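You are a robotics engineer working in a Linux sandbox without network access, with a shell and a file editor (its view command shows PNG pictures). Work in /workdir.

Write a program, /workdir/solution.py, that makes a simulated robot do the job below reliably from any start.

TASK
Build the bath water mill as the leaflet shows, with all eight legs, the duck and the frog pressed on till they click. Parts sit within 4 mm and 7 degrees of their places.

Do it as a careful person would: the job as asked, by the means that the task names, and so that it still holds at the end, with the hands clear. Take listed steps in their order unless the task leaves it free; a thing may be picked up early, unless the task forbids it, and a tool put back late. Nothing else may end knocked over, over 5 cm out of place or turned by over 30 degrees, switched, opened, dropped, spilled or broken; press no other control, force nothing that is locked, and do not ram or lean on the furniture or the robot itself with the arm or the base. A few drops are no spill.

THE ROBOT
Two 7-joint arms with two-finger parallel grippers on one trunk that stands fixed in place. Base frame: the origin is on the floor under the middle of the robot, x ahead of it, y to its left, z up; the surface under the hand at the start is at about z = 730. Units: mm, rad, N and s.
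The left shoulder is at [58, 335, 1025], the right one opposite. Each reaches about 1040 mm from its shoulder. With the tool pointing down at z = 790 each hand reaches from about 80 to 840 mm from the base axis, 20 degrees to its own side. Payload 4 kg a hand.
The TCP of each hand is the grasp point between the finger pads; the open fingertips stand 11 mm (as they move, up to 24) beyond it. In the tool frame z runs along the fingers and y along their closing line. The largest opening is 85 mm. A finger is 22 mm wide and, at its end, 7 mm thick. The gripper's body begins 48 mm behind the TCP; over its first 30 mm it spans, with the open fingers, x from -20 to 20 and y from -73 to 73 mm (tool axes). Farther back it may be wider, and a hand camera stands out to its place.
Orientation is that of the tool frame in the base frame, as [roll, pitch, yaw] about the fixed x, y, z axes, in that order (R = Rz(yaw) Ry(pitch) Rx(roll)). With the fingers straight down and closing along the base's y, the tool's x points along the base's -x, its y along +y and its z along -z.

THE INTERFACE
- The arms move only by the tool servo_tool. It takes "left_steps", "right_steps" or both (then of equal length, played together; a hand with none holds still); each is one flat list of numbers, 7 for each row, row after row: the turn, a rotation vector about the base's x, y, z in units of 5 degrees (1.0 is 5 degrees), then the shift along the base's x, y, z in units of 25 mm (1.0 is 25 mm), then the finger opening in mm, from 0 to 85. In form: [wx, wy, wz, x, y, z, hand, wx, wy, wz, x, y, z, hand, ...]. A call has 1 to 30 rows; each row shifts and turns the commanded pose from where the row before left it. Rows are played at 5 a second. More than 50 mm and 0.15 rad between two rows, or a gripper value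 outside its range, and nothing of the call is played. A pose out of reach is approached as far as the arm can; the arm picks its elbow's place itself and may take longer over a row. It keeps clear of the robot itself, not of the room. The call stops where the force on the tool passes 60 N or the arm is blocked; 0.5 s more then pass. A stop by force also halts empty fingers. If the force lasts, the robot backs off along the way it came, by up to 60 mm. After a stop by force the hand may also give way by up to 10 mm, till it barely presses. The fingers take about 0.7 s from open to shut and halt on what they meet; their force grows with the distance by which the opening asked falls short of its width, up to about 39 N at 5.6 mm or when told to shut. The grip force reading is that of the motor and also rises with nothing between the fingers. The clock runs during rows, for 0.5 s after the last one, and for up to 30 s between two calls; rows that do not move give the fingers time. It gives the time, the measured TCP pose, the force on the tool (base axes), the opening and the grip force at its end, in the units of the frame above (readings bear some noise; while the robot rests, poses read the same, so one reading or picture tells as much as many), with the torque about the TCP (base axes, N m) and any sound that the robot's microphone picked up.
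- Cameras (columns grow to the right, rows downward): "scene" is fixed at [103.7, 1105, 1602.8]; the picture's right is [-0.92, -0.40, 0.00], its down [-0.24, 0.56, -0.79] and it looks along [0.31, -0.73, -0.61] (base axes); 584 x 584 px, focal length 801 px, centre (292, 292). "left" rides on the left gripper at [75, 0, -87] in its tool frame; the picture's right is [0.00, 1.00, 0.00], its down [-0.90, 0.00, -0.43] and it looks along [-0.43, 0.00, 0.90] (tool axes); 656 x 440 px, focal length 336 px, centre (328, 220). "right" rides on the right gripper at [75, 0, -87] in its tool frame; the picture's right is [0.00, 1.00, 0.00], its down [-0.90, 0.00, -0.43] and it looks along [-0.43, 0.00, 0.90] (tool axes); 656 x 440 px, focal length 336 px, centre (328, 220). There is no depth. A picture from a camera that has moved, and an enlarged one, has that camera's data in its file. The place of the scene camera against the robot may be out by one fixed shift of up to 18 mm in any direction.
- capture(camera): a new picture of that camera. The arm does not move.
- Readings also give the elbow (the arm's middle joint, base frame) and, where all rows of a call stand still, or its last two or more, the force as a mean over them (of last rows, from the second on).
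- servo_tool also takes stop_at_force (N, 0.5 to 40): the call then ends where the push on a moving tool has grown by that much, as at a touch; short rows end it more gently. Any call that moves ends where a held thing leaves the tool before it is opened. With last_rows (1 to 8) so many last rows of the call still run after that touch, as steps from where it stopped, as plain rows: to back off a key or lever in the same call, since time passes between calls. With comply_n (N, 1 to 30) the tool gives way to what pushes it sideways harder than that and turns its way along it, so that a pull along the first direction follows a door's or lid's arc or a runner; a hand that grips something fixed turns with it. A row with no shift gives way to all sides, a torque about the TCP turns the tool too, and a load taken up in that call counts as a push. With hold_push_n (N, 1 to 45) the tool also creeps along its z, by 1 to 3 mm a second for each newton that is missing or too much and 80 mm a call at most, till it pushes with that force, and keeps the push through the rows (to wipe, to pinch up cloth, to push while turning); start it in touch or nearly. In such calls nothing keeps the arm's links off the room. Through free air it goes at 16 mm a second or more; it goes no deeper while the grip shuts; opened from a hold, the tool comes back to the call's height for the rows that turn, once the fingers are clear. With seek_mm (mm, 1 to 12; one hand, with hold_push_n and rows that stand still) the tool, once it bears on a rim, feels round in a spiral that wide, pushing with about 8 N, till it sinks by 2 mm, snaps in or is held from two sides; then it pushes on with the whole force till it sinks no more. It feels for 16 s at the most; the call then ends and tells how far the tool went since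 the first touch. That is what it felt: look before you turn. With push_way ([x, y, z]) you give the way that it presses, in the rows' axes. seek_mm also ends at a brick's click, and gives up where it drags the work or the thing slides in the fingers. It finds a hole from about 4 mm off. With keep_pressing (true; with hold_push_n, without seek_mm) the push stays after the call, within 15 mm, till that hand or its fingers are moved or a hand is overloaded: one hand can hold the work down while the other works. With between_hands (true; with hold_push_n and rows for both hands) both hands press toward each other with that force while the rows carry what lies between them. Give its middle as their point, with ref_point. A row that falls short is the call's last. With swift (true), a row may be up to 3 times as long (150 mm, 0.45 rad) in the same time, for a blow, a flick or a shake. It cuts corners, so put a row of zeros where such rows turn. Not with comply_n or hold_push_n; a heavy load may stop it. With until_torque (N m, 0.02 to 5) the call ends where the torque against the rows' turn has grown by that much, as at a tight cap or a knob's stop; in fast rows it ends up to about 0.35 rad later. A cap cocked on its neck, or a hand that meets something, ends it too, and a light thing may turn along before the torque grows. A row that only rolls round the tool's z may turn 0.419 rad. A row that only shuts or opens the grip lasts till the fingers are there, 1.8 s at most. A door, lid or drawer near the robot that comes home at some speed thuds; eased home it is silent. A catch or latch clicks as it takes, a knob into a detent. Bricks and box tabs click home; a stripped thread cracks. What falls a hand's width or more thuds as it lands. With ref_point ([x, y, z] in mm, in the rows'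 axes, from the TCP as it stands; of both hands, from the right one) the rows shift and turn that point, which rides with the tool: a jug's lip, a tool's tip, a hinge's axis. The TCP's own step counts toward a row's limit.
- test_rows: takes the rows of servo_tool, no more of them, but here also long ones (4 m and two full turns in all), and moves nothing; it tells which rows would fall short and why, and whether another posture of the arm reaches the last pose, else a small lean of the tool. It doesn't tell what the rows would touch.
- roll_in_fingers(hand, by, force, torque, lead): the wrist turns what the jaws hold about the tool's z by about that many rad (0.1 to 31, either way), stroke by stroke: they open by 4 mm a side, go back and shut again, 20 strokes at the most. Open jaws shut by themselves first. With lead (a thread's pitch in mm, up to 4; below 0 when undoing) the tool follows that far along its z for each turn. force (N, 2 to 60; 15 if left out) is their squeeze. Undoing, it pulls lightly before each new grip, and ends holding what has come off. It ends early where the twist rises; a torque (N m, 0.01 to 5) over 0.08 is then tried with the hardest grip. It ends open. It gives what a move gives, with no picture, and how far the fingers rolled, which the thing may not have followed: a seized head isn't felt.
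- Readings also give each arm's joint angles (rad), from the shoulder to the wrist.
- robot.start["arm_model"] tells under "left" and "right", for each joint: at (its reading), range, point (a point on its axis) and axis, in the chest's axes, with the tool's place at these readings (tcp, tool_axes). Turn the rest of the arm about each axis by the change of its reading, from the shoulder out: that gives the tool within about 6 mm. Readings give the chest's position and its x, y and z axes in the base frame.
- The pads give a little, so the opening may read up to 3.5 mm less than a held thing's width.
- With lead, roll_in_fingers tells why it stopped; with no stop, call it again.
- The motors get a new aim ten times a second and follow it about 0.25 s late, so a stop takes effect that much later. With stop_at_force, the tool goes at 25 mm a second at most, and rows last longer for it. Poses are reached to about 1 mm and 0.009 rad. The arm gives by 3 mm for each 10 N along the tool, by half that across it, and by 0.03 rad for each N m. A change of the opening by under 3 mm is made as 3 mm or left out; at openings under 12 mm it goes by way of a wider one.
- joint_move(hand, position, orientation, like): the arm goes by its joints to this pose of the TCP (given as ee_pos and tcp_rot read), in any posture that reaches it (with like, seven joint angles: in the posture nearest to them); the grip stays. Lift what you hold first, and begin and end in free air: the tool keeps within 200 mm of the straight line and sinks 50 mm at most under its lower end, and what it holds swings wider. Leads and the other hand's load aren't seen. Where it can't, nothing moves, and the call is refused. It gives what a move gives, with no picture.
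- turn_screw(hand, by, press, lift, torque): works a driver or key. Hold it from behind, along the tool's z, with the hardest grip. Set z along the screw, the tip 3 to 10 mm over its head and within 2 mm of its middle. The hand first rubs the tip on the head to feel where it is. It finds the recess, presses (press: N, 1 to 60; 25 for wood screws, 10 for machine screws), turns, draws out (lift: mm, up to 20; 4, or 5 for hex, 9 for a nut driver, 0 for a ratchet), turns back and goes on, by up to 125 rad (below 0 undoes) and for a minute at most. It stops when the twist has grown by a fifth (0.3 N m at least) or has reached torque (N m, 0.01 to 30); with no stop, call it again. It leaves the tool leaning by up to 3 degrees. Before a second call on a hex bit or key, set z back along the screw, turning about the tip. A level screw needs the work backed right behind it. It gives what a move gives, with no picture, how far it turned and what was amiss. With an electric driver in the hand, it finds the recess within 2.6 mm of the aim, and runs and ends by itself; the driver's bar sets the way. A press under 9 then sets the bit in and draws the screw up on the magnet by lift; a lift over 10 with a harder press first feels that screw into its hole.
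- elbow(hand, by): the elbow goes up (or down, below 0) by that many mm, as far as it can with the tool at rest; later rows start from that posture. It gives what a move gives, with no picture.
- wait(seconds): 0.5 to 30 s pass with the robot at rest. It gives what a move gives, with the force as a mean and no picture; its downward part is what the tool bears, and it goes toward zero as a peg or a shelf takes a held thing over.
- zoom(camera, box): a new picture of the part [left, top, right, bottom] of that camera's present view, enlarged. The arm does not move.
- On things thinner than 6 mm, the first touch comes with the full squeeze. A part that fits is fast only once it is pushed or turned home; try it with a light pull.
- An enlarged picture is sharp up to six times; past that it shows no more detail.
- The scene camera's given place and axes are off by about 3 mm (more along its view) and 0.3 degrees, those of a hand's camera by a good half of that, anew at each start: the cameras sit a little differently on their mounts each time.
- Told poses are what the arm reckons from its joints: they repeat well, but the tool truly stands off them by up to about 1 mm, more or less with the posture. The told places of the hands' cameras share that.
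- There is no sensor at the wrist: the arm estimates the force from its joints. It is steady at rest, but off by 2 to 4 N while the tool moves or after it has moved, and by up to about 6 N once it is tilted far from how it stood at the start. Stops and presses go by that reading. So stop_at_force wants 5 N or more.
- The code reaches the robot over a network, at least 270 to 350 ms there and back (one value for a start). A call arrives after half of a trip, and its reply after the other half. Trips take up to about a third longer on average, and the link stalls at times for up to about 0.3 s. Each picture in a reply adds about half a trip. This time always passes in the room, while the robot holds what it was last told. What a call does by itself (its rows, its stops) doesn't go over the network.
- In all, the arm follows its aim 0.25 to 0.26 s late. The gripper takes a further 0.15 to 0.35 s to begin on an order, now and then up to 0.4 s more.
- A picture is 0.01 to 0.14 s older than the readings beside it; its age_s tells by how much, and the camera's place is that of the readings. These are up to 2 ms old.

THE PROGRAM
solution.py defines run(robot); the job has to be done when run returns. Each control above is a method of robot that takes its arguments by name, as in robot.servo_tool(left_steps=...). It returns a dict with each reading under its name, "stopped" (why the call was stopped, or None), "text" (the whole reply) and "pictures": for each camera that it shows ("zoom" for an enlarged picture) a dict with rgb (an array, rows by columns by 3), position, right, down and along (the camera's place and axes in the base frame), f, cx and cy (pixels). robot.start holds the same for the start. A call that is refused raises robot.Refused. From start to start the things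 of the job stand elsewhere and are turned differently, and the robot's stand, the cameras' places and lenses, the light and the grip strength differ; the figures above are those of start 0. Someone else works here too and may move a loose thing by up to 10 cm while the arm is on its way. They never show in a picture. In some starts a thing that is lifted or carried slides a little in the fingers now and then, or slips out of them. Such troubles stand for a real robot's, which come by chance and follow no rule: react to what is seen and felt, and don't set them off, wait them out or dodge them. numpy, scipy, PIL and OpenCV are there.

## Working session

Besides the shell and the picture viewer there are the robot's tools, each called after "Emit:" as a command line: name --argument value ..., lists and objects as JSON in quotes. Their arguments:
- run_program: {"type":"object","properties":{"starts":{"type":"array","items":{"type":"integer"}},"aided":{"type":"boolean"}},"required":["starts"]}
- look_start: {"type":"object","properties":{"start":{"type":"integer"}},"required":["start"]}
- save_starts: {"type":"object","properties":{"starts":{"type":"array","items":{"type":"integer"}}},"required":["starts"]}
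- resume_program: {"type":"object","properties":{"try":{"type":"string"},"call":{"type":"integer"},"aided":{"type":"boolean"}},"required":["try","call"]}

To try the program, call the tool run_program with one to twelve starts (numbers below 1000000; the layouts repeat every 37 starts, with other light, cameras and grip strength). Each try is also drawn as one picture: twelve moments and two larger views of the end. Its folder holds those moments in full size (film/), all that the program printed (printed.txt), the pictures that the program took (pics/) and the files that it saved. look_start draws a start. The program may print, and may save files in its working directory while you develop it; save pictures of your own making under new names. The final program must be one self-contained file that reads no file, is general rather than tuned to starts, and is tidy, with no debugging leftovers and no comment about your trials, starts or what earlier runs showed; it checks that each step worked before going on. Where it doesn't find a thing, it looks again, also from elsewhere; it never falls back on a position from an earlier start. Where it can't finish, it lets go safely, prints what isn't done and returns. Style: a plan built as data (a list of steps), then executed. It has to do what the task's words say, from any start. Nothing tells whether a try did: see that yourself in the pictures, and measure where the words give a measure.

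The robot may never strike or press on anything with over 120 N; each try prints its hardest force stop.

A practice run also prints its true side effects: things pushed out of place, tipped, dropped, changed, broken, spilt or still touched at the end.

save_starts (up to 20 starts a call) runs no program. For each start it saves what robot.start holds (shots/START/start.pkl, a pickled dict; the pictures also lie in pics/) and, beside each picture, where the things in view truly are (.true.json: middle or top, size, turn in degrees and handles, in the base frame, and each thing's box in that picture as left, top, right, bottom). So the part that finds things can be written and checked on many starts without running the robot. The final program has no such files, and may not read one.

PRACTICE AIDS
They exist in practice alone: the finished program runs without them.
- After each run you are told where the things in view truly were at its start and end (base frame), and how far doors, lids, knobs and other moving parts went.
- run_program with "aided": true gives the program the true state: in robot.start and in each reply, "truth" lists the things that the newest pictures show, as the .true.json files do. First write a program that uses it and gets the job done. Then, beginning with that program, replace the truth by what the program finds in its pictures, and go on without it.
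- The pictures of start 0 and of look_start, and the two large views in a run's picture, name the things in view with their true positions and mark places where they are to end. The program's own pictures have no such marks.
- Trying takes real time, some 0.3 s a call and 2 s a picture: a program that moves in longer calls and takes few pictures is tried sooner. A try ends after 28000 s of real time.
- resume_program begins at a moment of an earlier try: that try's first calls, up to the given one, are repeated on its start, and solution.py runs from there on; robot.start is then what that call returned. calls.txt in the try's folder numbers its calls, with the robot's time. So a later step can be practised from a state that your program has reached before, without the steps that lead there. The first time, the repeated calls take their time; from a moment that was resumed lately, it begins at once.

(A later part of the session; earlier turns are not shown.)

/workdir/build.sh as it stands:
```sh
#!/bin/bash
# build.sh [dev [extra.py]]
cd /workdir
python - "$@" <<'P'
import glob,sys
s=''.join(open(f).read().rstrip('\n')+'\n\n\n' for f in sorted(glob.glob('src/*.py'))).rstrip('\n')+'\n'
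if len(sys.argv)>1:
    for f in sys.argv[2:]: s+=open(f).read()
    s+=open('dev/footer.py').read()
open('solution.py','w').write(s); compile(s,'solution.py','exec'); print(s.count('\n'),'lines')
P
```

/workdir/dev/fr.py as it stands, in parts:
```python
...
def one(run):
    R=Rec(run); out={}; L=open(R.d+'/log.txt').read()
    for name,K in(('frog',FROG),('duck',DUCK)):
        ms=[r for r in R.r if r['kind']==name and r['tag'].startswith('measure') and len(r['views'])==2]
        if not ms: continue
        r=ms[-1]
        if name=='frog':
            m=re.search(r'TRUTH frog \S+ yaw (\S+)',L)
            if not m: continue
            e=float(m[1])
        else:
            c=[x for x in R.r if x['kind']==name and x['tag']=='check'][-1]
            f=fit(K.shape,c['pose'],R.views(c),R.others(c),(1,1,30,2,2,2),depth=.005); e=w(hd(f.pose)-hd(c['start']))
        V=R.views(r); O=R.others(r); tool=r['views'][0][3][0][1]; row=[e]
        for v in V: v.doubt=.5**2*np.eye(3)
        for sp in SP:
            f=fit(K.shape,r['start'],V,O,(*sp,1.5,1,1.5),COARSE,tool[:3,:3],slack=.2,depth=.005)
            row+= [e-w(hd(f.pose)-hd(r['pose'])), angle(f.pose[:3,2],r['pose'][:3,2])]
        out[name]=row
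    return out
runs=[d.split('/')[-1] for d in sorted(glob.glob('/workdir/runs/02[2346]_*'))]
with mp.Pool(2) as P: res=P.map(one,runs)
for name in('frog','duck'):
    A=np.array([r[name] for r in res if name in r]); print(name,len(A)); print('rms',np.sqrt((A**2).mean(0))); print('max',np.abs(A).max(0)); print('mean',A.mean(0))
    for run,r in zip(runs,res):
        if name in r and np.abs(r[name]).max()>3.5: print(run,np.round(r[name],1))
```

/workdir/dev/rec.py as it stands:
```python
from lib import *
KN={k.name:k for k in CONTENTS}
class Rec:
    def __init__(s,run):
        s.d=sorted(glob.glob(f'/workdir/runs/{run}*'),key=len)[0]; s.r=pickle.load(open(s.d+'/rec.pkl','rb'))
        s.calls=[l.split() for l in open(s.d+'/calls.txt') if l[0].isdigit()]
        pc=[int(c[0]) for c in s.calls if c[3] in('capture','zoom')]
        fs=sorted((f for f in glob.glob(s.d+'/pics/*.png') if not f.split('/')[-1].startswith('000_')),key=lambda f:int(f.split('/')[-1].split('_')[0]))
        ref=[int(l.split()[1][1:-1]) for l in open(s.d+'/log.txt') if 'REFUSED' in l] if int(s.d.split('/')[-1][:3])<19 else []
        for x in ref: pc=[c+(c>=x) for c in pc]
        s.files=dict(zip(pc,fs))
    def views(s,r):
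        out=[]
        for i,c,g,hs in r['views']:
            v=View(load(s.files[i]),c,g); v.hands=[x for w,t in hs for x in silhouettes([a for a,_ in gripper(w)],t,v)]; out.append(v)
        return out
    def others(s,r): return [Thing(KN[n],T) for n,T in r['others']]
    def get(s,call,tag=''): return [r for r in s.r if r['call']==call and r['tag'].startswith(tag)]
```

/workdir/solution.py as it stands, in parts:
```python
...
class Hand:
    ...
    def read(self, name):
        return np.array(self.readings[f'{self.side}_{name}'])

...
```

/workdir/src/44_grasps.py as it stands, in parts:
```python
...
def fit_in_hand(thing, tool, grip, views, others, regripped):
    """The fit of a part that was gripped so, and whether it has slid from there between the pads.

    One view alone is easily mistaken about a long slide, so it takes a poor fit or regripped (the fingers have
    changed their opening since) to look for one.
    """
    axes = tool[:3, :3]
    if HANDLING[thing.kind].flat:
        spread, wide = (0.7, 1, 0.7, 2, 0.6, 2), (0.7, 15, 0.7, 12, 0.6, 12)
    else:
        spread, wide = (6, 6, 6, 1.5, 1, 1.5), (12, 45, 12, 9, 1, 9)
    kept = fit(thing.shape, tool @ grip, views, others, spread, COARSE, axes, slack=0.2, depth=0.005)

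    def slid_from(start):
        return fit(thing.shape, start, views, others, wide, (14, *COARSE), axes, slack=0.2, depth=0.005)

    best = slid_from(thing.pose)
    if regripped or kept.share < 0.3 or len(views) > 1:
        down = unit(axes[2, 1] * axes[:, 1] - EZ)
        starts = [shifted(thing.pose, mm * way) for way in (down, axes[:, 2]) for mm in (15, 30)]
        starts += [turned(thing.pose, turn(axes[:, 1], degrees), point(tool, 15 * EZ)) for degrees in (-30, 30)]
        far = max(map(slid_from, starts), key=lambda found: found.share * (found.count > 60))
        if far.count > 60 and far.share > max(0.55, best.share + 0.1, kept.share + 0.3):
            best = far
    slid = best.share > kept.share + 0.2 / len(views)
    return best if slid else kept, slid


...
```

Emit:
run_program --starts '[93,94,95,96,97,98,99,100,113,115,117,119]' --aided true

```text
start 93: the program ran to its end; ended at 1530 s after 832 calls; force stops 0; side effects: none; picture: runs/027_start93/film.png
truly, at the start (base frame, mm): water mill base middle [548.0, 112.0, 744.0], turned 7.0 degrees; yellow notched beam middle [610.0, 420.0, 755.0], turned -90.0 degrees; yellow notched beam middle [675.0, 420.0, 755.0], turned -90.0 degrees; orange paddle wheel middle [600.0, -77.0, 774.0], turned -90.0 degrees; pink paddle wheel middle [600.0, -184.0, 774.0], turned -90.0 degrees; white mill deck middle [705.0, -160.0, 764.0], turned -90.0 degrees; blue mill hopper middle [451.0, -41.0, 764.0], turned -108.0 degrees; blue mill hopper middle [443.0, -179.0, 764.0], turned 97.0 degrees; red mill leg middle [526.0, 375.0, 749.0], turned -156.0 degrees; green mill leg middle [537.0, 414.0, 748.0], turned -102.0 degrees; red mill leg middle [467.0, 492.0, 748.0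], turned -152.0 degrees; green mill leg middle [566.0, 543.0, 748.0], turned -163.0 degrees; red mill leg middle [460.0, 561.0, 745.0], turned 159.0 degrees; green mill leg middle [511.0, 539.0, 748.0], turned -138.0 degrees; red mill leg middle [531.0, 284.0, 746.0], turned -136.0 degrees; green mill leg middle [643.0, 274.0, 740.0], turned -163.0 degrees
truly, at the end (base frame, mm): water mill base middle [549.0, 111.0, 744.0], turned 7.0 degrees; yellow notched beam middle [550.0, 95.0, 813.0], turned -173.0 degrees; yellow notched beam middle [542.0, 167.0, 813.0], turned -173.0 degrees; orange paddle wheel middle [503.0, 126.0, 812.0], turned -173.0 degrees; pink paddle wheel middle [589.0, 136.0, 812.0], turned -173.0 degrees; white mill deck middle [547.0, 131.0, 888.0], turned 7.0 degrees; blue mill hopper middle [605.0, 138.0, 887.0], turned -19.0 degrees; blue mill hopper middle [490.0, 123.0, 887.0], turned -166.0 degrees; red mill leg middle [447.0, 155.0, 777.0], turned 37.0 degrees; green mill leg middle [456.0, 84.0, 851.0], turned 4.0 degrees; red mill leg middle [636.0, 178.0, 777.0], turned 83.0 degrees; green mill leg middle [645.0, 107.0, 851.0], turned -161.0 degrees; red mill leg middle [456.0, 84.0, 777.0], turned 97.0 degrees; green mill leg middle [636.0, 178.0, 851.0], turned 108.0 degrees; red mill leg middle [645.0, 107.0, 777.0], turned -143.0 degrees; green mill leg middle [448.0, 155.0, 851.0], turned 74.0 degrees
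17 done; The mill is built.  frog 0.73 yaw 4.1 base 0.0 [1530 c831] END real 1000

start 94: the program ran to its end; ended at 1673 s after 899 calls; force stops 0; side effects: none; picture: runs/027_start94/film.png
truly, at the start (base frame, mm): water mill base middle [438.0, 35.0, 744.0], turned 95.0 degrees; yellow notched beam middle [510.0, 320.0, 755.0], turned -90.0 degrees; yellow notched beam middle [575.0, 320.0, 755.0], turned -90.0 degrees; orange paddle wheel middle [517.0, -180.0, 774.0], turned -87.0 degrees; pink paddle wheel middle [523.0, -287.0, 774.0], turned -87.0 degrees; white mill deck middle [626.0, -257.0, 764.0], turned -87.0 degrees; blue mill hopper middle [420.0, -190.0, 764.0], turned -162.0 degrees; blue mill hopper middle [373.0, -298.0, 764.0], turned -97.0 degrees; red mill leg middle [364.0, 439.0, 748.0], turned -91.0 degrees; green mill leg middle [560.0, 468.0, 740.0], turned 158.0 degrees; red mill leg middle [385.0, 348.0, 768.0], turned -90.0 degrees; green mill leg middle [427.0, 366.0, 749.0], turned -40.0 degrees; red mill leg middle [339.0, 317.0, 746.0], turned 111.0 degrees; green mill leg middle [452.0, 442.0, 748.0], turned 67.0 degrees; red mill leg middle [319.0, 265.0, 740.0], turned 123.0 degrees; green mill leg middle [365.0, 219.0, 748.0], turned 60.0 degrees
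truly, at the end (base frame, mm): water mill base middle [439.0, 35.0, 744.0], turned 95.0 degrees; yellow notched beam middle [383.0, 30.0, 813.0], turned -85.0 degrees; yellow notched beam middle [455.0, 36.0, 813.0], turned 95.0 degrees; orange paddle wheel middle [422.0, -9.0, 812.0], turned 95.0 degrees; pink paddle wheel middle [416.0, 77.0, 812.0], turned 95.0 degrees; white mill deck middle [419.0, 34.0, 888.0], turned 95.0 degrees; blue mill hopper middle [424.0, -24.0, 887.0], turned -108.0 degrees; blue mill hopper middle [415.0, 92.0, 887.0], turned -171.0 degrees; red mill leg middle [391.0, -65.0, 777.0], turned -132.0 degrees; green mill leg middle [391.0, -64.0, 851.0], turned -158.0 degrees; red mill leg middle [462.0, -59.0, 777.0], turned 144.0 degrees; red mill leg middle [446.0, 131.0, 777.0], turned -10.0 degrees; green mill leg middle [463.0, -58.0, 851.0], turned 40.0 degrees; red mill leg middle [375.0, 125.0, 777.0], turned 145.0 degrees; green mill leg middle [375.0, 125.0, 851.0], turned 68.0 degrees; yellow duck figure middle [419.0, 34.0, 920.0], turned 95.0 degrees
17 done; Step 2: the red leg is not where it was. The mill is built.  frog 0.73 yaw -1.3 base 0.1 [1673 c899] END real 1106

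start 95: the program ran to its end; ended at 1772 s after 889 calls; force stops 0; side effects: none; picture: runs/027_start95/film.png
truly, at the start (base frame, mm): water mill base middle [430.0, 100.0, 744.0], turned -5.0 degrees; yellow notched beam middle [499.0, 381.0, 755.0], turned -86.0 degrees; yellow notched beam middle [567.0, 334.0, 755.0], turned 87.0 degrees; orange paddle wheel middle [493.0, -121.0, 774.0], turned -88.0 degrees; pink paddle wheel middle [497.0, -228.0, 774.0], turned -88.0 degrees; white mill deck middle [601.0, -199.0, 764.0], turned -88.0 degrees; blue mill hopper middle [410.0, -142.0, 755.0], turned 50.0 degrees; blue mill hopper middle [373.0, -209.0, 766.0], turned -88.0 degrees; red mill leg middle [304.0, 569.0, 741.0], turned 131.0 degrees; green mill leg middle [438.0, 437.0, 748.0], turned 61.0 degrees; red mill leg middle [446.0, 370.0, 748.0], turned -87.0 degrees; green mill leg middle [410.0, 521.0, 740.0], turned 94.0 degrees; red mill leg middle [354.0, 353.0, 748.0], turned 35.0 degrees; green mill leg middle [431.0, 348.0, 768.0], turned -85.0 degrees; red mill leg middle [337.0, 294.0, 746.0], turned 113.0 degrees; green mill leg middle [432.0, 256.0, 748.0], turned 37.0 degrees
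truly, at the end (base frame, mm): water mill base middle [430.0, 100.0, 744.0], turned -5.0 degrees; yellow notched beam middle [429.0, 84.0, 813.0], turned 175.0 degrees; yellow notched beam middle [436.0, 156.0, 814.0], turned -5.0 degrees; orange paddle wheel middle [390.0, 124.0, 812.0], turned -5.0 degrees; pink paddle wheel middle [476.0, 116.0, 812.0], turned -5.0 degrees; white mill deck middle [433.0, 119.0, 888.0], turned -5.0 degrees; blue mill hopper middle [376.0, 125.0, 887.0], turned 67.0 degrees; blue mill hopper middle [491.0, 114.0, 887.0], turned 30.0 degrees; red mill leg middle [334.0, 93.0, 777.0], turned 20.0 degrees; green mill leg middle [524.0, 75.0, 851.0], turned -149.0 degrees; red mill leg middle [523.0, 76.0, 777.0], turned -19.0 degrees; green mill leg middle [335.0, 93.0, 851.0], turned 70.0 degrees; red mill leg middle [341.0, 165.0, 777.0], turned -109.0 degrees; green mill leg middle [530.0, 147.0, 851.0], turned 83.0 degrees; green mill leg middle [341.0, 165.0, 851.0], turned 49.0 degrees; yellow duck figure middle [433.0, 119.0, 920.0], turned -6.0 degrees
17 done; The mill is built.  frog 0.74 yaw 0.3 base -0.2 [1772 c889] END real 1145

start 96: the program ran to its end; ended at 1675 s after 897 calls; force stops 0; side effects: none; picture: runs/027_start96/film.png
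truly, at the start (base frame, mm): water mill base middle [526.0, 96.0, 744.0], turned -154.0 degrees; yellow notched beam middle [510.0, 370.0, 755.0], turned -90.0 degrees; yellow notched beam middle [575.0, 370.0, 755.0], turned -90.0 degrees; orange paddle wheel middle [500.0, -127.0, 774.0], turned -90.0 degrees; pink paddle wheel middle [500.0, -234.0, 774.0], turned -90.0 degrees; white mill deck middle [605.0, -210.0, 764.0], turned -90.0 degrees; blue mill hopper middle [387.0, -80.0, 764.0], turned 7.0 degrees; blue mill hopper middle [341.0, -237.0, 764.0], turned -55.0 degrees; red mill leg middle [483.0, 512.0, 740.0], turned -2.0 degrees; green mill leg middle [539.0, 510.0, 745.0], turned 149.0 degrees; red mill leg middle [367.0, 426.0, 748.0], turned 137.0 degrees; green mill leg middle [365.0, 472.0, 749.0], turned -21.0 degrees; red mill leg middle [417.0, 483.0, 749.0], turned -81.0 degrees; green mill leg middle [478.0, 344.0, 748.0], turned -9.0 degrees; red mill leg middle [318.0, 386.0, 740.0], turned 110.0 degrees; green mill leg middle [342.0, 243.0, 740.0], turned -174.0 degrees
truly, at the end (base frame, mm): water mill base middle [525.0, 95.0, 744.0], turned -154.0 degrees; yellow notched beam middle [518.0, 110.0, 813.0], turned -154.0 degrees; yellow notched beam middle [550.0, 44.0, 813.0], turned 26.0 degrees; orange paddle wheel middle [572.0, 95.0, 812.0], turned -154.0 degrees; pink paddle wheel middle [496.0, 58.0, 812.0], turned 26.0 degrees; white mill deck middle [534.0, 77.0, 888.0], turned -154.0 degrees; blue mill hopper middle [587.0, 103.0, 887.0], turned -72.0 degrees; blue mill hopper middle [482.0, 51.0, 887.0], turned -81.0 degrees; red mill leg middle [433.0, 67.0, 777.0], turned 12.0 degrees; red mill leg middle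 [603.0, 151.0, 777.0], turned 64.0 degrees; green mill leg middle [433.0, 68.0, 851.0], turned 161.0 degrees; red mill leg middle [635.0, 87.0, 777.0], turned 90.0 degrees; green mill leg middle [635.0, 87.0, 851.0], turned 95.0 degrees; red mill leg middle [465.0, 3.0, 777.0], turned 165.0 degrees; green mill leg middle [465.0, 2.0, 851.0], turned 95.0 degrees; yellow duck figure middle [534.0, 77.0, 920.0], turned -153.0 degrees
17 done; The mill is built.  frog 0.68 yaw 0.0 base 0.5 [1675 c896] END real 1116

start 97: the program ran to its end; ended at 1403 s after 766 calls; force stops 0; side effects: none; picture: runs/027_start97/film.png
truly, at the start (base frame, mm): water mill base middle [460.0, -25.0, 744.0], turned -82.0 degrees; yellow notched beam middle [560.0, 270.0, 755.0], turned -90.0 degrees; yellow notched beam middle [625.0, 270.0, 755.0], turned -90.0 degrees; orange paddle wheel middle [553.0, -228.0, 774.0], turned -88.0 degrees; pink paddle wheel middle [556.0, -335.0, 774.0], turned -88.0 degrees; white mill deck middle [660.0, -307.0, 764.0], turned -88.0 degrees; blue mill hopper middle [430.0, -225.0, 766.0], turned -88.0 degrees; blue mill hopper middle [433.0, -315.0, 766.0], turned -88.0 degrees; red mill leg middle [510.0, 417.0, 740.0], turned 17.0 degrees; green mill leg middle [504.0, 264.0, 748.0], turned 101.0 degrees; red mill leg middle [401.0, 421.0, 741.0], turned 124.0 degrees; green mill leg middle [419.0, 218.0, 748.0], turned 81.0 degrees; red mill leg middle [516.0, 217.0, 749.0], turned 35.0 degrees; green mill leg middle [348.0, 262.0, 740.0], turned -131.0 degrees; red mill leg middle [341.0, 326.0, 740.0], turned 37.0 degrees; green mill leg middle [523.0, 134.0, 746.0], turned -38.0 degrees
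truly, at the end (base frame, mm): water mill base middle [460.0, -25.0, 744.0], turned -82.0 degrees; yellow notched beam middle [444.0, -27.0, 813.0], turned -82.0 degrees; yellow notched beam middle [516.0, -17.0, 813.0], turned -82.0 degrees; orange paddle wheel middle [475.0, 21.0, 812.0], turned 98.0 degrees; pink paddle wheel middle [486.0, -64.0, 812.0], turned 98.0 degrees; white mill deck middle [480.0, -23.0, 888.0], turned -82.0 degrees; blue mill hopper middle [489.0, -80.0, 887.0], turned 17.0 degrees; blue mill hopper middle [472.0, 35.0, 887.0], turned -154.0 degrees; red mill leg middle [431.0, 67.0, 777.0], turned 78.0 degrees; green mill leg middle [457.0, -122.0, 851.0], turned -56.0 degrees; red mill leg middle [529.0, -111.0, 777.0], turned 72.0 degrees; green mill leg middle [431.0, 67.0, 851.0], turned -162.0 degrees; red mill leg middle [458.0, -121.0, 777.0], turned -170.0 degrees; green mill leg middle [502.0, 77.0, 851.0], turned -154.0 degrees; red mill leg middle [502.0, 77.0, 777.0], turned 51.0 degrees; green mill leg middle [529.0, -111.0, 851.0], turned -82.0 degrees
17 done; The mill is built.  frog 0.79 yaw -2.8 base 0.2 [1403 c766] END real 943

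start 98: the program ran to its end; ended at 1828 s after 965 calls; force stops 0; side effects: none; picture: runs/027_start98/film.png
truly, at the start (base frame, mm): water mill base middle [555.0, -81.0, 744.0], turned -4.0 degrees; yellow notched beam middle [560.0, 220.0, 755.0], turned -90.0 degrees; yellow notched beam middle [625.0, 220.0, 755.0], turned -90.0 degrees; orange paddle wheel middle [532.0, -285.0, 774.0], turned -81.0 degrees; pink paddle wheel middle [548.0, -391.0, 774.0], turned -81.0 degrees; white mill deck middle [648.0, -351.0, 764.0], turned -81.0 degrees; blue mill hopper middle [396.0, -240.0, 756.0], turned -73.0 degrees; blue mill hopper middle [468.0, -363.0, 755.0], turned 172.0 degrees; red mill leg middle [385.0, 314.0, 740.0], turned 174.0 degrees; green mill leg middle [621.0, 376.0, 740.0], turned 137.0 degrees; red mill leg middle [474.0, 367.0, 740.0], turned -1.0 degrees; green mill leg middle [490.0, 248.0, 768.0], turned -90.0 degrees; red mill leg middle [506.0, 210.0, 748.0], turned 14.0 degrees; green mill leg middle [379.0, 243.0, 740.0], turned -2.0 degrees; red mill leg middle [380.0, 34.0, 741.0], turned -145.0 degrees; green mill leg middle [461.0, 46.0, 741.0], turned 31.0 degrees
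truly, at the end (base frame, mm): water mill base middle [555.0, -81.0, 744.0], turned -4.0 degrees; yellow notched beam middle [554.0, -98.0, 813.0], turned 176.0 degrees; yellow notched beam middle [559.0, -25.0, 813.0], turned 176.0 degrees; orange paddle wheel middle [514.0, -59.0, 812.0], turned 175.0 degrees; pink paddle wheel middle [599.0, -65.0, 812.0], turned 176.0 degrees; white mill deck middle [557.0, -61.0, 888.0], turned 176.0 degrees; blue mill hopper middle [615.0, -65.0, 887.0], turned -132.0 degrees; blue mill hopper middle [500.0, -57.0, 887.0], turned 130.0 degrees; red mill leg middle [459.0, -90.0, 777.0], turned -141.0 degrees; green mill leg middle [648.0, -105.0, 851.0], turned 142.0 degrees; red mill leg middle [465.0, -18.0, 777.0], turned 54.0 degrees; green mill leg middle [654.0, -33.0, 851.0], turned -65.0 degrees; red mill leg middle [649.0, -105.0, 777.0], turned -156.0 degrees; green mill leg middle [459.0, -91.0, 851.0], turned 64.0 degrees; green mill leg middle [465.0, -18.0, 851.0], turned -15.0 degrees; yellow duck figure middle [557.0, -61.0, 920.0], turned -5.0 degrees
17 done; The mill is built.  frog 0.74 yaw -2.8 base -0.4 [1828 c965] END real 1170

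start 99: the program ran to its end; ended at 1917 s after 1006 calls; force stops 0; side effects: none; picture: runs/027_start99/film.png
truly, at the start (base frame, mm): water mill base middle [572.0, 8.0, 744.0], turned 166.0 degrees; yellow notched beam middle [617.0, 269.0, 755.0], turned -91.0 degrees; yellow notched beam middle [660.0, 320.0, 755.0], turned 85.0 degrees; orange paddle wheel middle [615.0, -237.0, 774.0], turned -94.0 degrees; pink paddle wheel middle [561.0, -334.0, 774.0], turned 85.0 degrees; white mill deck middle [735.0, -310.0, 764.0], turned -90.0 degrees; blue mill hopper middle [487.0, -144.0, 747.0], turned -44.0 degrees; blue mill hopper middle [456.0, -311.0, 764.0], turned -155.0 degrees; red mill leg middle [554.0, 380.0, 748.0], turned 38.0 degrees; green mill leg middle [567.0, 425.0, 740.0], turned 114.0 degrees; red mill leg middle [467.0, 318.0, 748.0], turned -161.0 degrees; green mill leg middle [570.0, 328.0, 748.0], turned 62.0 degrees; red mill leg middle [494.0, 419.0, 743.0], turned 176.0 degrees; green mill leg middle [607.0, 417.0, 740.0], turned -54.0 degrees; red mill leg middle [523.0, 108.0, 740.0], turned -104.0 degrees; green mill leg middle [435.0, 227.0, 740.0], turned -80.0 degrees
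truly, at the end (base frame, mm): water mill base middle [572.0, 7.0, 744.0], turned 166.0 degrees; yellow notched beam middle [559.0, -48.0, 813.0], turned 166.0 degrees; yellow notched beam middle [576.0, 23.0, 813.0], turned 167.0 degrees; orange paddle wheel middle [609.0, -21.0, 812.0], turned 166.0 degrees; pink paddle wheel middle [525.0, -2.0, 812.0], turned -13.0 degrees; white mill deck middle [568.0, -13.0, 888.0], turned 166.0 degrees; blue mill hopper middle [511.0, 2.0, 887.0], turned -41.0 degrees; blue mill hopper middle [624.0, -27.0, 887.0], turned -70.0 degrees; red mill leg middle [484.0, 45.0, 777.0], turned 105.0 degrees; green mill leg middle [483.0, 45.0, 851.0], turned 45.0 degrees; red mill leg middle [668.0, 0.0, 777.0], turned 72.0 degrees; green mill leg middle [668.0, 1.0, 851.0], turned -50.0 degrees; red mill leg middle [651.0, -70.0, 777.0], turned 162.0 degrees; green mill leg middle [466.0, -25.0, 851.0], turned -175.0 degrees; red mill leg middle [467.0, -25.0, 777.0], turned -86.0 degrees; green mill leg middle [651.0, -70.0, 851.0], turned -164.0 degrees
17 done; Step 7: the hopper has moved. Step 7: the hopper is not where it was. The mill is built.  frog 0.72 yaw 0.9 base 0.5 [1917 c1006] END real 1166

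start 100: the program ran to its end; ended at 1549 s after 853 calls; force stops 0; side effects: none; picture: runs/027_start100/film.png
truly, at the start (base frame, mm): water mill base middle [649.0, -66.0, 744.0], turned -160.0 degrees; yellow notched beam middle [629.0, 297.0, 755.0], turned 90.0 degrees; yellow notched beam middle [725.0, 220.0, 755.0], turned -90.0 degrees; orange paddle wheel middle [650.0, -277.0, 774.0], turned -90.0 degrees; pink paddle wheel middle [650.0, -384.0, 774.0], turned -90.0 degrees; white mill deck middle [816.0, -415.0, 760.0], turned -86.0 degrees; blue mill hopper middle [496.0, -289.0, 764.0], turned 33.0 degrees; blue mill hopper middle [555.0, -379.0, 764.0], turned -84.0 degrees; red mill leg middle [481.0, 265.0, 742.0], turned -63.0 degrees; green mill leg middle [535.0, 192.0, 768.0], turned 101.0 degrees; red mill leg middle [535.0, 366.0, 740.0], turned -25.0 degrees; green mill leg middle [579.0, 169.0, 748.0], turned -44.0 degrees; red mill leg middle [534.0, 326.0, 749.0], turned 70.0 degrees; green mill leg middle [616.0, 151.0, 748.0], turned -88.0 degrees; red mill leg middle [471.0, 77.0, 740.0], turned 77.0 degrees; green mill leg middle [619.0, 104.0, 748.0], turned 34.0 degrees
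truly, at the end (base frame, mm): water mill base middle [650.0, -67.0, 744.0], turned -159.0 degrees; yellow notched beam middle [670.0, -119.0, 813.0], turned -159.0 degrees; yellow notched beam middle [645.0, -52.0, 814.0], turned 21.0 degrees; orange paddle wheel middle [698.0, -70.0, 812.0], turned -159.0 degrees; pink paddle wheel middle [617.0, -101.0, 812.0], turned -160.0 degrees; white mill deck middle [658.0, -85.0, 888.0], turned 21.0 degrees; blue mill hopper middle [604.0, -106.0, 887.0], turned 123.0 degrees; blue mill hopper middle [712.0, -64.0, 887.0], turned 32.0 degrees; red mill leg middle [758.0, -86.0, 777.0], turned -21.0 degrees; green mill leg middle [759.0, -86.0, 851.0], turned 17.0 degrees; red mill leg middle [555.0, -85.0, 777.0], turned 74.0 degrees; green mill leg middle [556.0, -85.0, 851.0], turned -164.0 degrees; red mill leg middle [581.0, -153.0, 777.0], turned 176.0 degrees; green mill leg middle [581.0, -153.0, 851.0], turned 166.0 degrees; red mill leg middle [733.0, -18.0, 777.0], turned -152.0 degrees; green mill leg middle [734.0, -18.0, 851.0], turned 112.0 degrees
17 done; The mill is built.  frog 0.78 yaw -0.8 base -0.5 [1549 c852] END real 1021

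start 113: the program ran to its end; ended at 1948 s after 1034 calls; force stops 0; side effects: none; picture: runs/027_start113/film.png
truly, at the start (base frame, mm): water mill base middle [595.0, 42.0, 744.0], turned 6.0 degrees; yellow notched beam middle [627.0, 340.0, 755.0], turned -83.0 degrees; yellow notched beam middle [681.0, 342.0, 755.0], turned 92.0 degrees; orange paddle wheel middle [611.0, -184.0, 774.0], turned -100.0 degrees; pink paddle wheel middle [593.0, -290.0, 774.0], turned -100.0 degrees; white mill deck middle [700.0, -283.0, 764.0], turned -100.0 degrees; blue mill hopper middle [442.0, -122.0, 756.0], turned 77.0 degrees; blue mill hopper middle [442.0, -222.0, 764.0], turned 1.0 degrees; red mill leg middle [479.0, 314.0, 748.0], turned -32.0 degrees; green mill leg middle [545.0, 449.0, 748.0], turned 22.0 degrees; red mill leg middle [534.0, 409.0, 748.0], turned 25.0 degrees; green mill leg middle [534.0, 332.0, 749.0], turned 58.0 degrees; red mill leg middle [501.0, 466.0, 746.0], turned 45.0 degrees; green mill leg middle [465.0, 404.0, 748.0], turned -19.0 degrees; red mill leg middle [520.0, 260.0, 749.0], turned 60.0 degrees; green mill leg middle [548.0, 219.0, 749.0], turned -83.0 degrees
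truly, at the end (base frame, mm): water mill base middle [595.0, 42.0, 744.0], turned 6.0 degrees; yellow notched beam middle [597.0, 26.0, 813.0], turned -174.0 degrees; yellow notched beam middle [589.0, 98.0, 813.0], turned 6.0 degrees; orange paddle wheel middle [550.0, 56.0, 812.0], turned 6.0 degrees; pink paddle wheel middle [636.0, 66.0, 812.0], turned 6.0 degrees; white mill deck middle [594.0, 62.0, 888.0], turned -174.0 degrees; blue mill hopper middle [651.0, 69.0, 887.0], turned 3.0 degrees; blue mill hopper middle [536.0, 56.0, 887.0], turned 129.0 degrees; red mill leg middle [691.0, 37.0, 777.0], turned 84.0 degrees; green mill leg middle [692.0, 37.0, 851.0], turned -163.0 degrees; red mill leg middle [503.0, 16.0, 777.0], turned -155.0 degrees; green mill leg middle [495.0, 88.0, 851.0], turned 65.0 degrees; red mill leg middle [495.0, 87.0, 777.0], turned 70.0 degrees; green mill leg middle [503.0, 16.0, 851.0], turned -73.0 degrees; red mill leg middle [683.0, 109.0, 777.0], turned -142.0 degrees; green mill leg middle [684.0, 109.0, 851.0], turned -159.0 degrees
17 done; Step 2: the red leg slipped out. Step 8: the duck slipped out. The mill is built.  frog 0.72 yaw 1.4 base 0.5 [1948 c1032] END real 1196

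start 115: the program ran to its end; ended at 1533 s after 813 calls; force stops 0; side effects: none; picture: runs/027_start115/film.png
truly, at the start (base frame, mm): water mill base middle [519.0, 27.0, 744.0], turned 175.0 degrees; yellow notched beam middle [560.0, 320.0, 755.0], turned -90.0 degrees; yellow notched beam middle [625.0, 320.0, 755.0], turned -90.0 degrees; orange paddle wheel middle [585.0, -190.0, 774.0], turned -94.0 degrees; pink paddle wheel middle [577.0, -297.0, 774.0], turned -94.0 degrees; white mill deck middle [684.0, -280.0, 764.0], turned -94.0 degrees; blue mill hopper middle [427.0, -171.0, 764.0], turned 107.0 degrees; blue mill hopper middle [482.0, -274.0, 764.0], turned 82.0 degrees; red mill leg middle [554.0, 469.0, 741.0], turned 76.0 degrees; green mill leg middle [468.0, 270.0, 748.0], turned -75.0 degrees; red mill leg middle [447.0, 316.0, 748.0], turned 170.0 degrees; green mill leg middle [472.0, 367.0, 748.0], turned -167.0 degrees; red mill leg middle [516.0, 460.0, 746.0], turned 25.0 degrees; green mill leg middle [427.0, 432.0, 748.0], turned 154.0 degrees; red mill leg middle [366.0, 356.0, 740.0], turned 59.0 degrees; green mill leg middle [377.0, 432.0, 740.0], turned -72.0 degrees
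truly, at the end (base frame, mm): water mill base middle [518.0, 27.0, 744.0], turned 174.0 degrees; yellow notched beam middle [513.0, -29.0, 813.0], turned -5.0 degrees; yellow notched beam middle [520.0, 44.0, 813.0], turned -5.0 degrees; orange paddle wheel middle [560.0, 4.0, 812.0], turned 175.0 degrees; pink paddle wheel middle [474.0, 11.0, 812.0], turned 174.0 degrees; white mill deck middle [517.0, 7.0, 888.0], turned 175.0 degrees; blue mill hopper middle [575.0, 1.0, 887.0], turned 133.0 degrees; blue mill hopper middle [460.0, 14.0, 887.0], turned 52.0 degrees; red mill leg middle [419.0, -19.0, 777.0], turned -146.0 degrees; green mill leg middle [615.0, 34.0, 851.0], turned 179.0 degrees; red mill leg middle [608.0, -38.0, 777.0], turned -115.0 degrees; green mill leg middle [608.0, -38.0, 851.0], turned -142.0 degrees; red mill leg middle [425.0, 52.0, 777.0], turned 29.0 degrees; green mill leg middle [426.0, 53.0, 851.0], turned 72.0 degrees; red mill leg middle [615.0, 34.0, 777.0], turned -162.0 degrees; green mill leg middle [419.0, -20.0, 851.0], turned -138.0 degrees
17 done; The mill is built.  frog 0.66 yaw -2.0 base 0.6 [1533 c812] END real 968

start 117: the program ran to its end; ended at 1573 s after 825 calls; force stops 0; side effects: none; picture: runs/027_start117/film.png
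truly, at the start (base frame, mm): water mill base middle [578.0, -9.0, 744.0], turned -95.0 degrees; yellow notched beam middle [558.0, 271.0, 755.0], turned -97.0 degrees; yellow notched beam middle [622.0, 263.0, 755.0], turned -97.0 degrees; orange paddle wheel middle [550.0, -227.0, 774.0], turned -90.0 degrees; pink paddle wheel middle [550.0, -334.0, 774.0], turned -90.0 degrees; white mill deck middle [655.0, -310.0, 764.0], turned -90.0 degrees; blue mill hopper middle [423.0, -165.0, 756.0], turned -49.0 degrees; blue mill hopper middle [352.0, -280.0, 747.0], turned -157.0 degrees; red mill leg middle [421.0, 358.0, 748.0], turned 61.0 degrees; green mill leg middle [513.0, 390.0, 748.0], turned 17.0 degrees; red mill leg middle [437.0, 314.0, 768.0], turned -97.0 degrees; green mill leg middle [523.0, 323.0, 749.0], turned -13.0 degrees; red mill leg middle [467.0, 416.0, 747.0], turned 127.0 degrees; green mill leg middle [471.0, 357.0, 749.0], turned -26.0 degrees; red mill leg middle [382.0, 127.0, 741.0], turned 45.0 degrees; green mill leg middle [473.0, 160.0, 748.0], turned -118.0 degrees
truly, at the end (base frame, mm): water mill base middle [577.0, -9.0, 744.0], turned -95.0 degrees; yellow notched beam middle [633.0, -14.0, 813.0], turned 85.0 degrees; yellow notched beam middle [561.0, -8.0, 813.0], turned 85.0 degrees; orange paddle wheel middle [602.0, 31.0, 812.0], turned -95.0 degrees; pink paddle wheel middle [594.0, -54.0, 812.0], turned 85.0 degrees; white mill deck middle [597.0, -12.0, 888.0], turned 85.0 degrees; blue mill hopper middle [602.0, 46.0, 887.0], turned 97.0 degrees; blue mill hopper middle [592.0, -70.0, 887.0], turned -91.0 degrees; red mill leg middle [553.0, -103.0, 777.0], turned 152.0 degrees; green mill leg middle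 [569.0, 86.0, 851.0], turned 87.0 degrees; green mill leg middle [642.0, 80.0, 851.0], turned 102.0 degrees; red mill leg middle [569.0, 87.0, 777.0], turned 82.0 degrees; green mill leg middle [553.0, -103.0, 851.0], turned 174.0 degrees; red mill leg middle [625.0, -109.0, 777.0], turned 141.0 degrees; green mill leg middle [625.0, -109.0, 851.0], turned 146.0 degrees; yellow duck figure middle [597.0, -12.0, 920.0], turned -94.0 degrees
17 done; The mill is built.  frog 0.76 yaw -3.3 base 0.0 [1573 c824] END real 1045

start 119: the program ran to its end; ended at 1457 s after 843 calls; force stops 0; side effects: none; picture: runs/027_start119/film.png
truly, at the start (base frame, mm): water mill base middle [678.0, 91.0, 744.0], turned -33.0 degrees; yellow notched beam middle [644.0, 429.0, 755.0], turned -87.0 degrees; yellow notched beam middle [725.0, 488.0, 755.0], turned -91.0 degrees; orange paddle wheel middle [676.0, -155.0, 774.0], turned -95.0 degrees; pink paddle wheel middle [666.0, -261.0, 774.0], turned -95.0 degrees; white mill deck middle [773.0, -247.0, 764.0], turned -95.0 degrees; blue mill hopper middle [535.0, -121.0, 765.0], turned 143.0 degrees; blue mill hopper middle [546.0, -226.0, 766.0], turned -95.0 degrees; red mill leg middle [586.0, 360.0, 748.0], turned 88.0 degrees; green mill leg middle [572.0, 452.0, 748.0], turned -9.0 degrees; red mill leg middle [605.0, 518.0, 742.0], turned 19.0 degrees; green mill leg middle [522.0, 473.0, 748.0], turned 100.0 degrees; red mill leg middle [587.0, 319.0, 749.0], turned 35.0 degrees; green mill leg middle [466.0, 279.0, 741.0], turned 57.0 degrees; red mill leg middle [473.0, 393.0, 740.0], turned 106.0 degrees; green mill leg middle [472.0, 226.0, 741.0], turned -161.0 degrees
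truly, at the end (base frame, mm): water mill base middle [678.0, 91.0, 744.0], turned -33.0 degrees; yellow notched beam middle [709.0, 139.0, 813.0], turned 147.0 degrees; yellow notched beam middle [670.0, 77.0, 813.0], turned 147.0 degrees; orange paddle wheel middle [653.0, 131.0, 812.0], turned -33.0 degrees; pink paddle wheel middle [726.0, 84.0, 812.0], turned -33.0 degrees; white mill deck middle [689.0, 107.0, 888.0], turned -33.0 degrees; blue mill hopper middle [640.0, 138.0, 887.0], turned 43.0 degrees; blue mill hopper middle [738.0, 75.0, 887.0], turned -66.0 degrees; red mill leg middle [629.0, 190.0, 777.0], turned 94.0 degrees; green mill leg middle [590.0, 129.0, 851.0], turned -141.0 degrees; red mill leg middle [590.0, 129.0, 777.0], turned 92.0 degrees; green mill leg middle [750.0, 26.0, 851.0], turned -162.0 degrees; red mill leg middle [750.0, 26.0, 777.0], turned -160.0 degrees; green mill leg middle [629.0, 190.0, 851.0], turned -174.0 degrees; red mill leg middle [789.0, 87.0, 777.0], turned -151.0 degrees; green mill leg middle [789.0, 87.0, 851.0], turned -112.0 degrees
17 done; The mill is built.  frog 0.72 yaw 0.7 base 0.5 [1457 c843] END real 980
```

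```bash
cd /workdir/dev; sed -i "s/02\[2346\]_/02[23467]_/; s/^SP=.*/SP=[(3,3,3),(4,4,4),(5,5,5),(6,6,6),(3,3,6),(6,3,3),(12,12,12)]/; s/(('frog',FROG),('duck',DUCK))/(('frog',FROG),)/; s/row+= .*/row+= [e-w(hd(f.pose)-hd(r['pose']))]; sh.append(f.share); mv.append(w(hd(f.pose)-hd(r['start'])))/; s/row=\[e\]/row=[e]; sh=[]; mv=[]/; s/out\[name\]=row/out[name]=row+[mv[0],mv[3],mv[-1],100*(sh[-1]-sh[0])]/; s/for name in('frog','duck')/for name in('frog',)/; s/np.abs(r\[name\]).max()>3.5/np.abs(r[name][:8]).max()>3.2/" fr.py; OMP_NUM_THREADS=1 python fr.py
```

```text
frog 50
rms [1.73 1.43 1.49 1.62 1.67 1.65 1.42 2.29 0.79 1.43 2.24 2.32]
max [7.5  6.36 5.27 4.71 4.57 4.89 5.76 5.42 2.45 4.24 5.55 8.9 ]
mean [-0.16 -0.11 -0.06 -0.04 -0.01 -0.19 -0.13 -0.26  0.11  0.01  0.26 -0.11]
023_start40 [ 0.2  0.4 -0.  -0.4 -0.5  0.2  0.1 -4.1  1.1  2.   5.6 -0.4]
023_start57 [-0.5 -0.6 -0.4 -0.9 -0.5 -0.5 -0.6  5.4  0.5  0.4 -5.5  1.6]
026_start77 [-7.5 -6.4 -5.3 -4.7 -4.6 -4.9 -5.8 -3.7 -2.5 -4.2 -5.2 -1.9]
026_start91 [-2.1 -2.1 -2.9 -3.4 -2.2 -3.7 -2.  -2.8  1.8  1.8  2.4 -0.8]
027_start100 [-0.8 -0.6 -0.9 -0.8 -1.6 -0.8 -0.6 -3.6  0.   1.   3.  -1.2]
027_start115 [-2.  -1.3 -1.8 -1.7 -1.7 -2.1 -1.6 -3.7  1.   1.4  3.4 -2.1]
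027_start117 [-3.3 -2.1 -2.5 -2.6 -2.6 -1.4 -2.8 -2.7  1.4  1.9  2.   1.6]
027_start93 [ 4.1  1.8  2.4  3.2  3.9  3.3  1.6  4.8 -1.8 -3.9 -4.7 -4.1]
027_start98 [-2.8 -2.6 -2.5 -2.7 -2.8 -2.3 -2.8 -3.9 -0.1  0.1  1.2  8.9]
```

```bash
cd /workdir; sed -i "s/spread, wide = (6, 6, 6, 1.5, 1, 1.5)/spread, wide = (4.5, 4.5, 4.5, 1.5, 1, 1.5)/" src/44_grasps.py; grep -n "spread, wide" src/44_grasps.py; cp -r src old/src_ctx8c; ./build.sh; awk 'length>120' solution.py; echo "--- files/debug:"; grep -nE "open\(|pickle|imwrite|truth|\.json|time\.sleep|print\(" solution.py; echo "--- words:"; grep -niE "#.*(start [0-9]|trial|run [0-9]|earlier|todo|debug)" solution.py; sed -n 1,30p solution.py; python - <<'P'
import ast,re
s=open('/workdir/solution.py').read(); t=ast.parse(s)
names=set()
for n in ast.walk(t):
    if isinstance(n,(ast.FunctionDef,ast.ClassDef)): names.add(n.name)
    if isinstance(n,(ast.Import,ast.ImportFrom)): names|={a.asname or a.name for a in n.names}
for n in t.body:
    if isinstance(n,ast.Assign): names|={x.id for tg in n.targets for x in ast.walk(tg) if isinstance(x,ast.Name)}
print('unused:',[n for n in names if len(re.findall(r'\b'+n+r'\b',s))<2])
P
python -c "import solution; print(len(solution.PLAN))"; sed -n '/def withdraw/,$p' solution.py
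```

```text
99:        spread, wide = (0.7, 1, 0.7, 2, 0.6, 2), (0.7, 15, 0.7, 12, 0.6, 12)
101:        spread, wide = (4.5, 4.5, 4.5, 1.5, 1, 1.5), (12, 45, 12, 9, 1, 9)
1995 lines
--- files/debug:
1968:                print(f'Step {step.number}: {mishap}.')
1990:        print(f'Stopped: {trouble}.')
1993:        print(f'Not done: step {step.number}, the {step.kind.name}.')
1995:        print('The mill is built.')
--- words:
"""Builds the bath water mill.

The job is a list of steps (PLAN). Things are found by fitting the outlines of their shapes to the hand cameras'
pictures. For each step the robot picks a hand and a grasp, regrasping or making room where it must, lines the part
up with its seat by sight, lowers or presses it home, and looks whether it sits there. Units: mm, N and degrees.
"""
import contextlib
import copy
import functools
import itertools
from collections import Counter, namedtuple

import cv2
import numpy as np
from scipy import ndimage
from scipy.spatial import ConvexHull
from scipy.spatial.transform import Rotation

# ---------------------------------------------------------------- geometry

EX, EY, EZ = np.eye(3)
TABLE = 730.0


def unit(v):
    v = np.asarray(v, float)
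    return v / np.maximum(np.linalg.norm(v, axis=-1, keepdims=True), 1e-12)


def turn(axis, degrees):
unused: ['OTHER', 'run']
17
    def withdraw(self):
        """Puts down what is still held, in the end on whatever is under it, and takes the hands clear."""
        for hand in self.hands:
            for attempt in range(4):
                with contextlib.suppress(Mishap):
                    if hand.held is not None and attempt < 2:
                        self.recover(False)
                    elif hand.held is not None:
                        below = shifted(hand.tool, (TABLE - hand.tool[2, 3]) * EZ)
                        if not hand.glide(below, 4, guard=6):
                            self.let_go(hand)
                    if hand.post is not None:
                        self.park(hand)


def run(robot):
    job = Job(robot, PLAN)
    try:
        job.execute()
    except (Stuck, Mishap) as trouble:
        print(f'Stopped: {trouble}.')
    job.withdraw()
    for step in job.to_do():
        print(f'Not done: step {step.number}, the {step.kind.name}.')
    if not job.to_do():
        print('The mill is built.')
```

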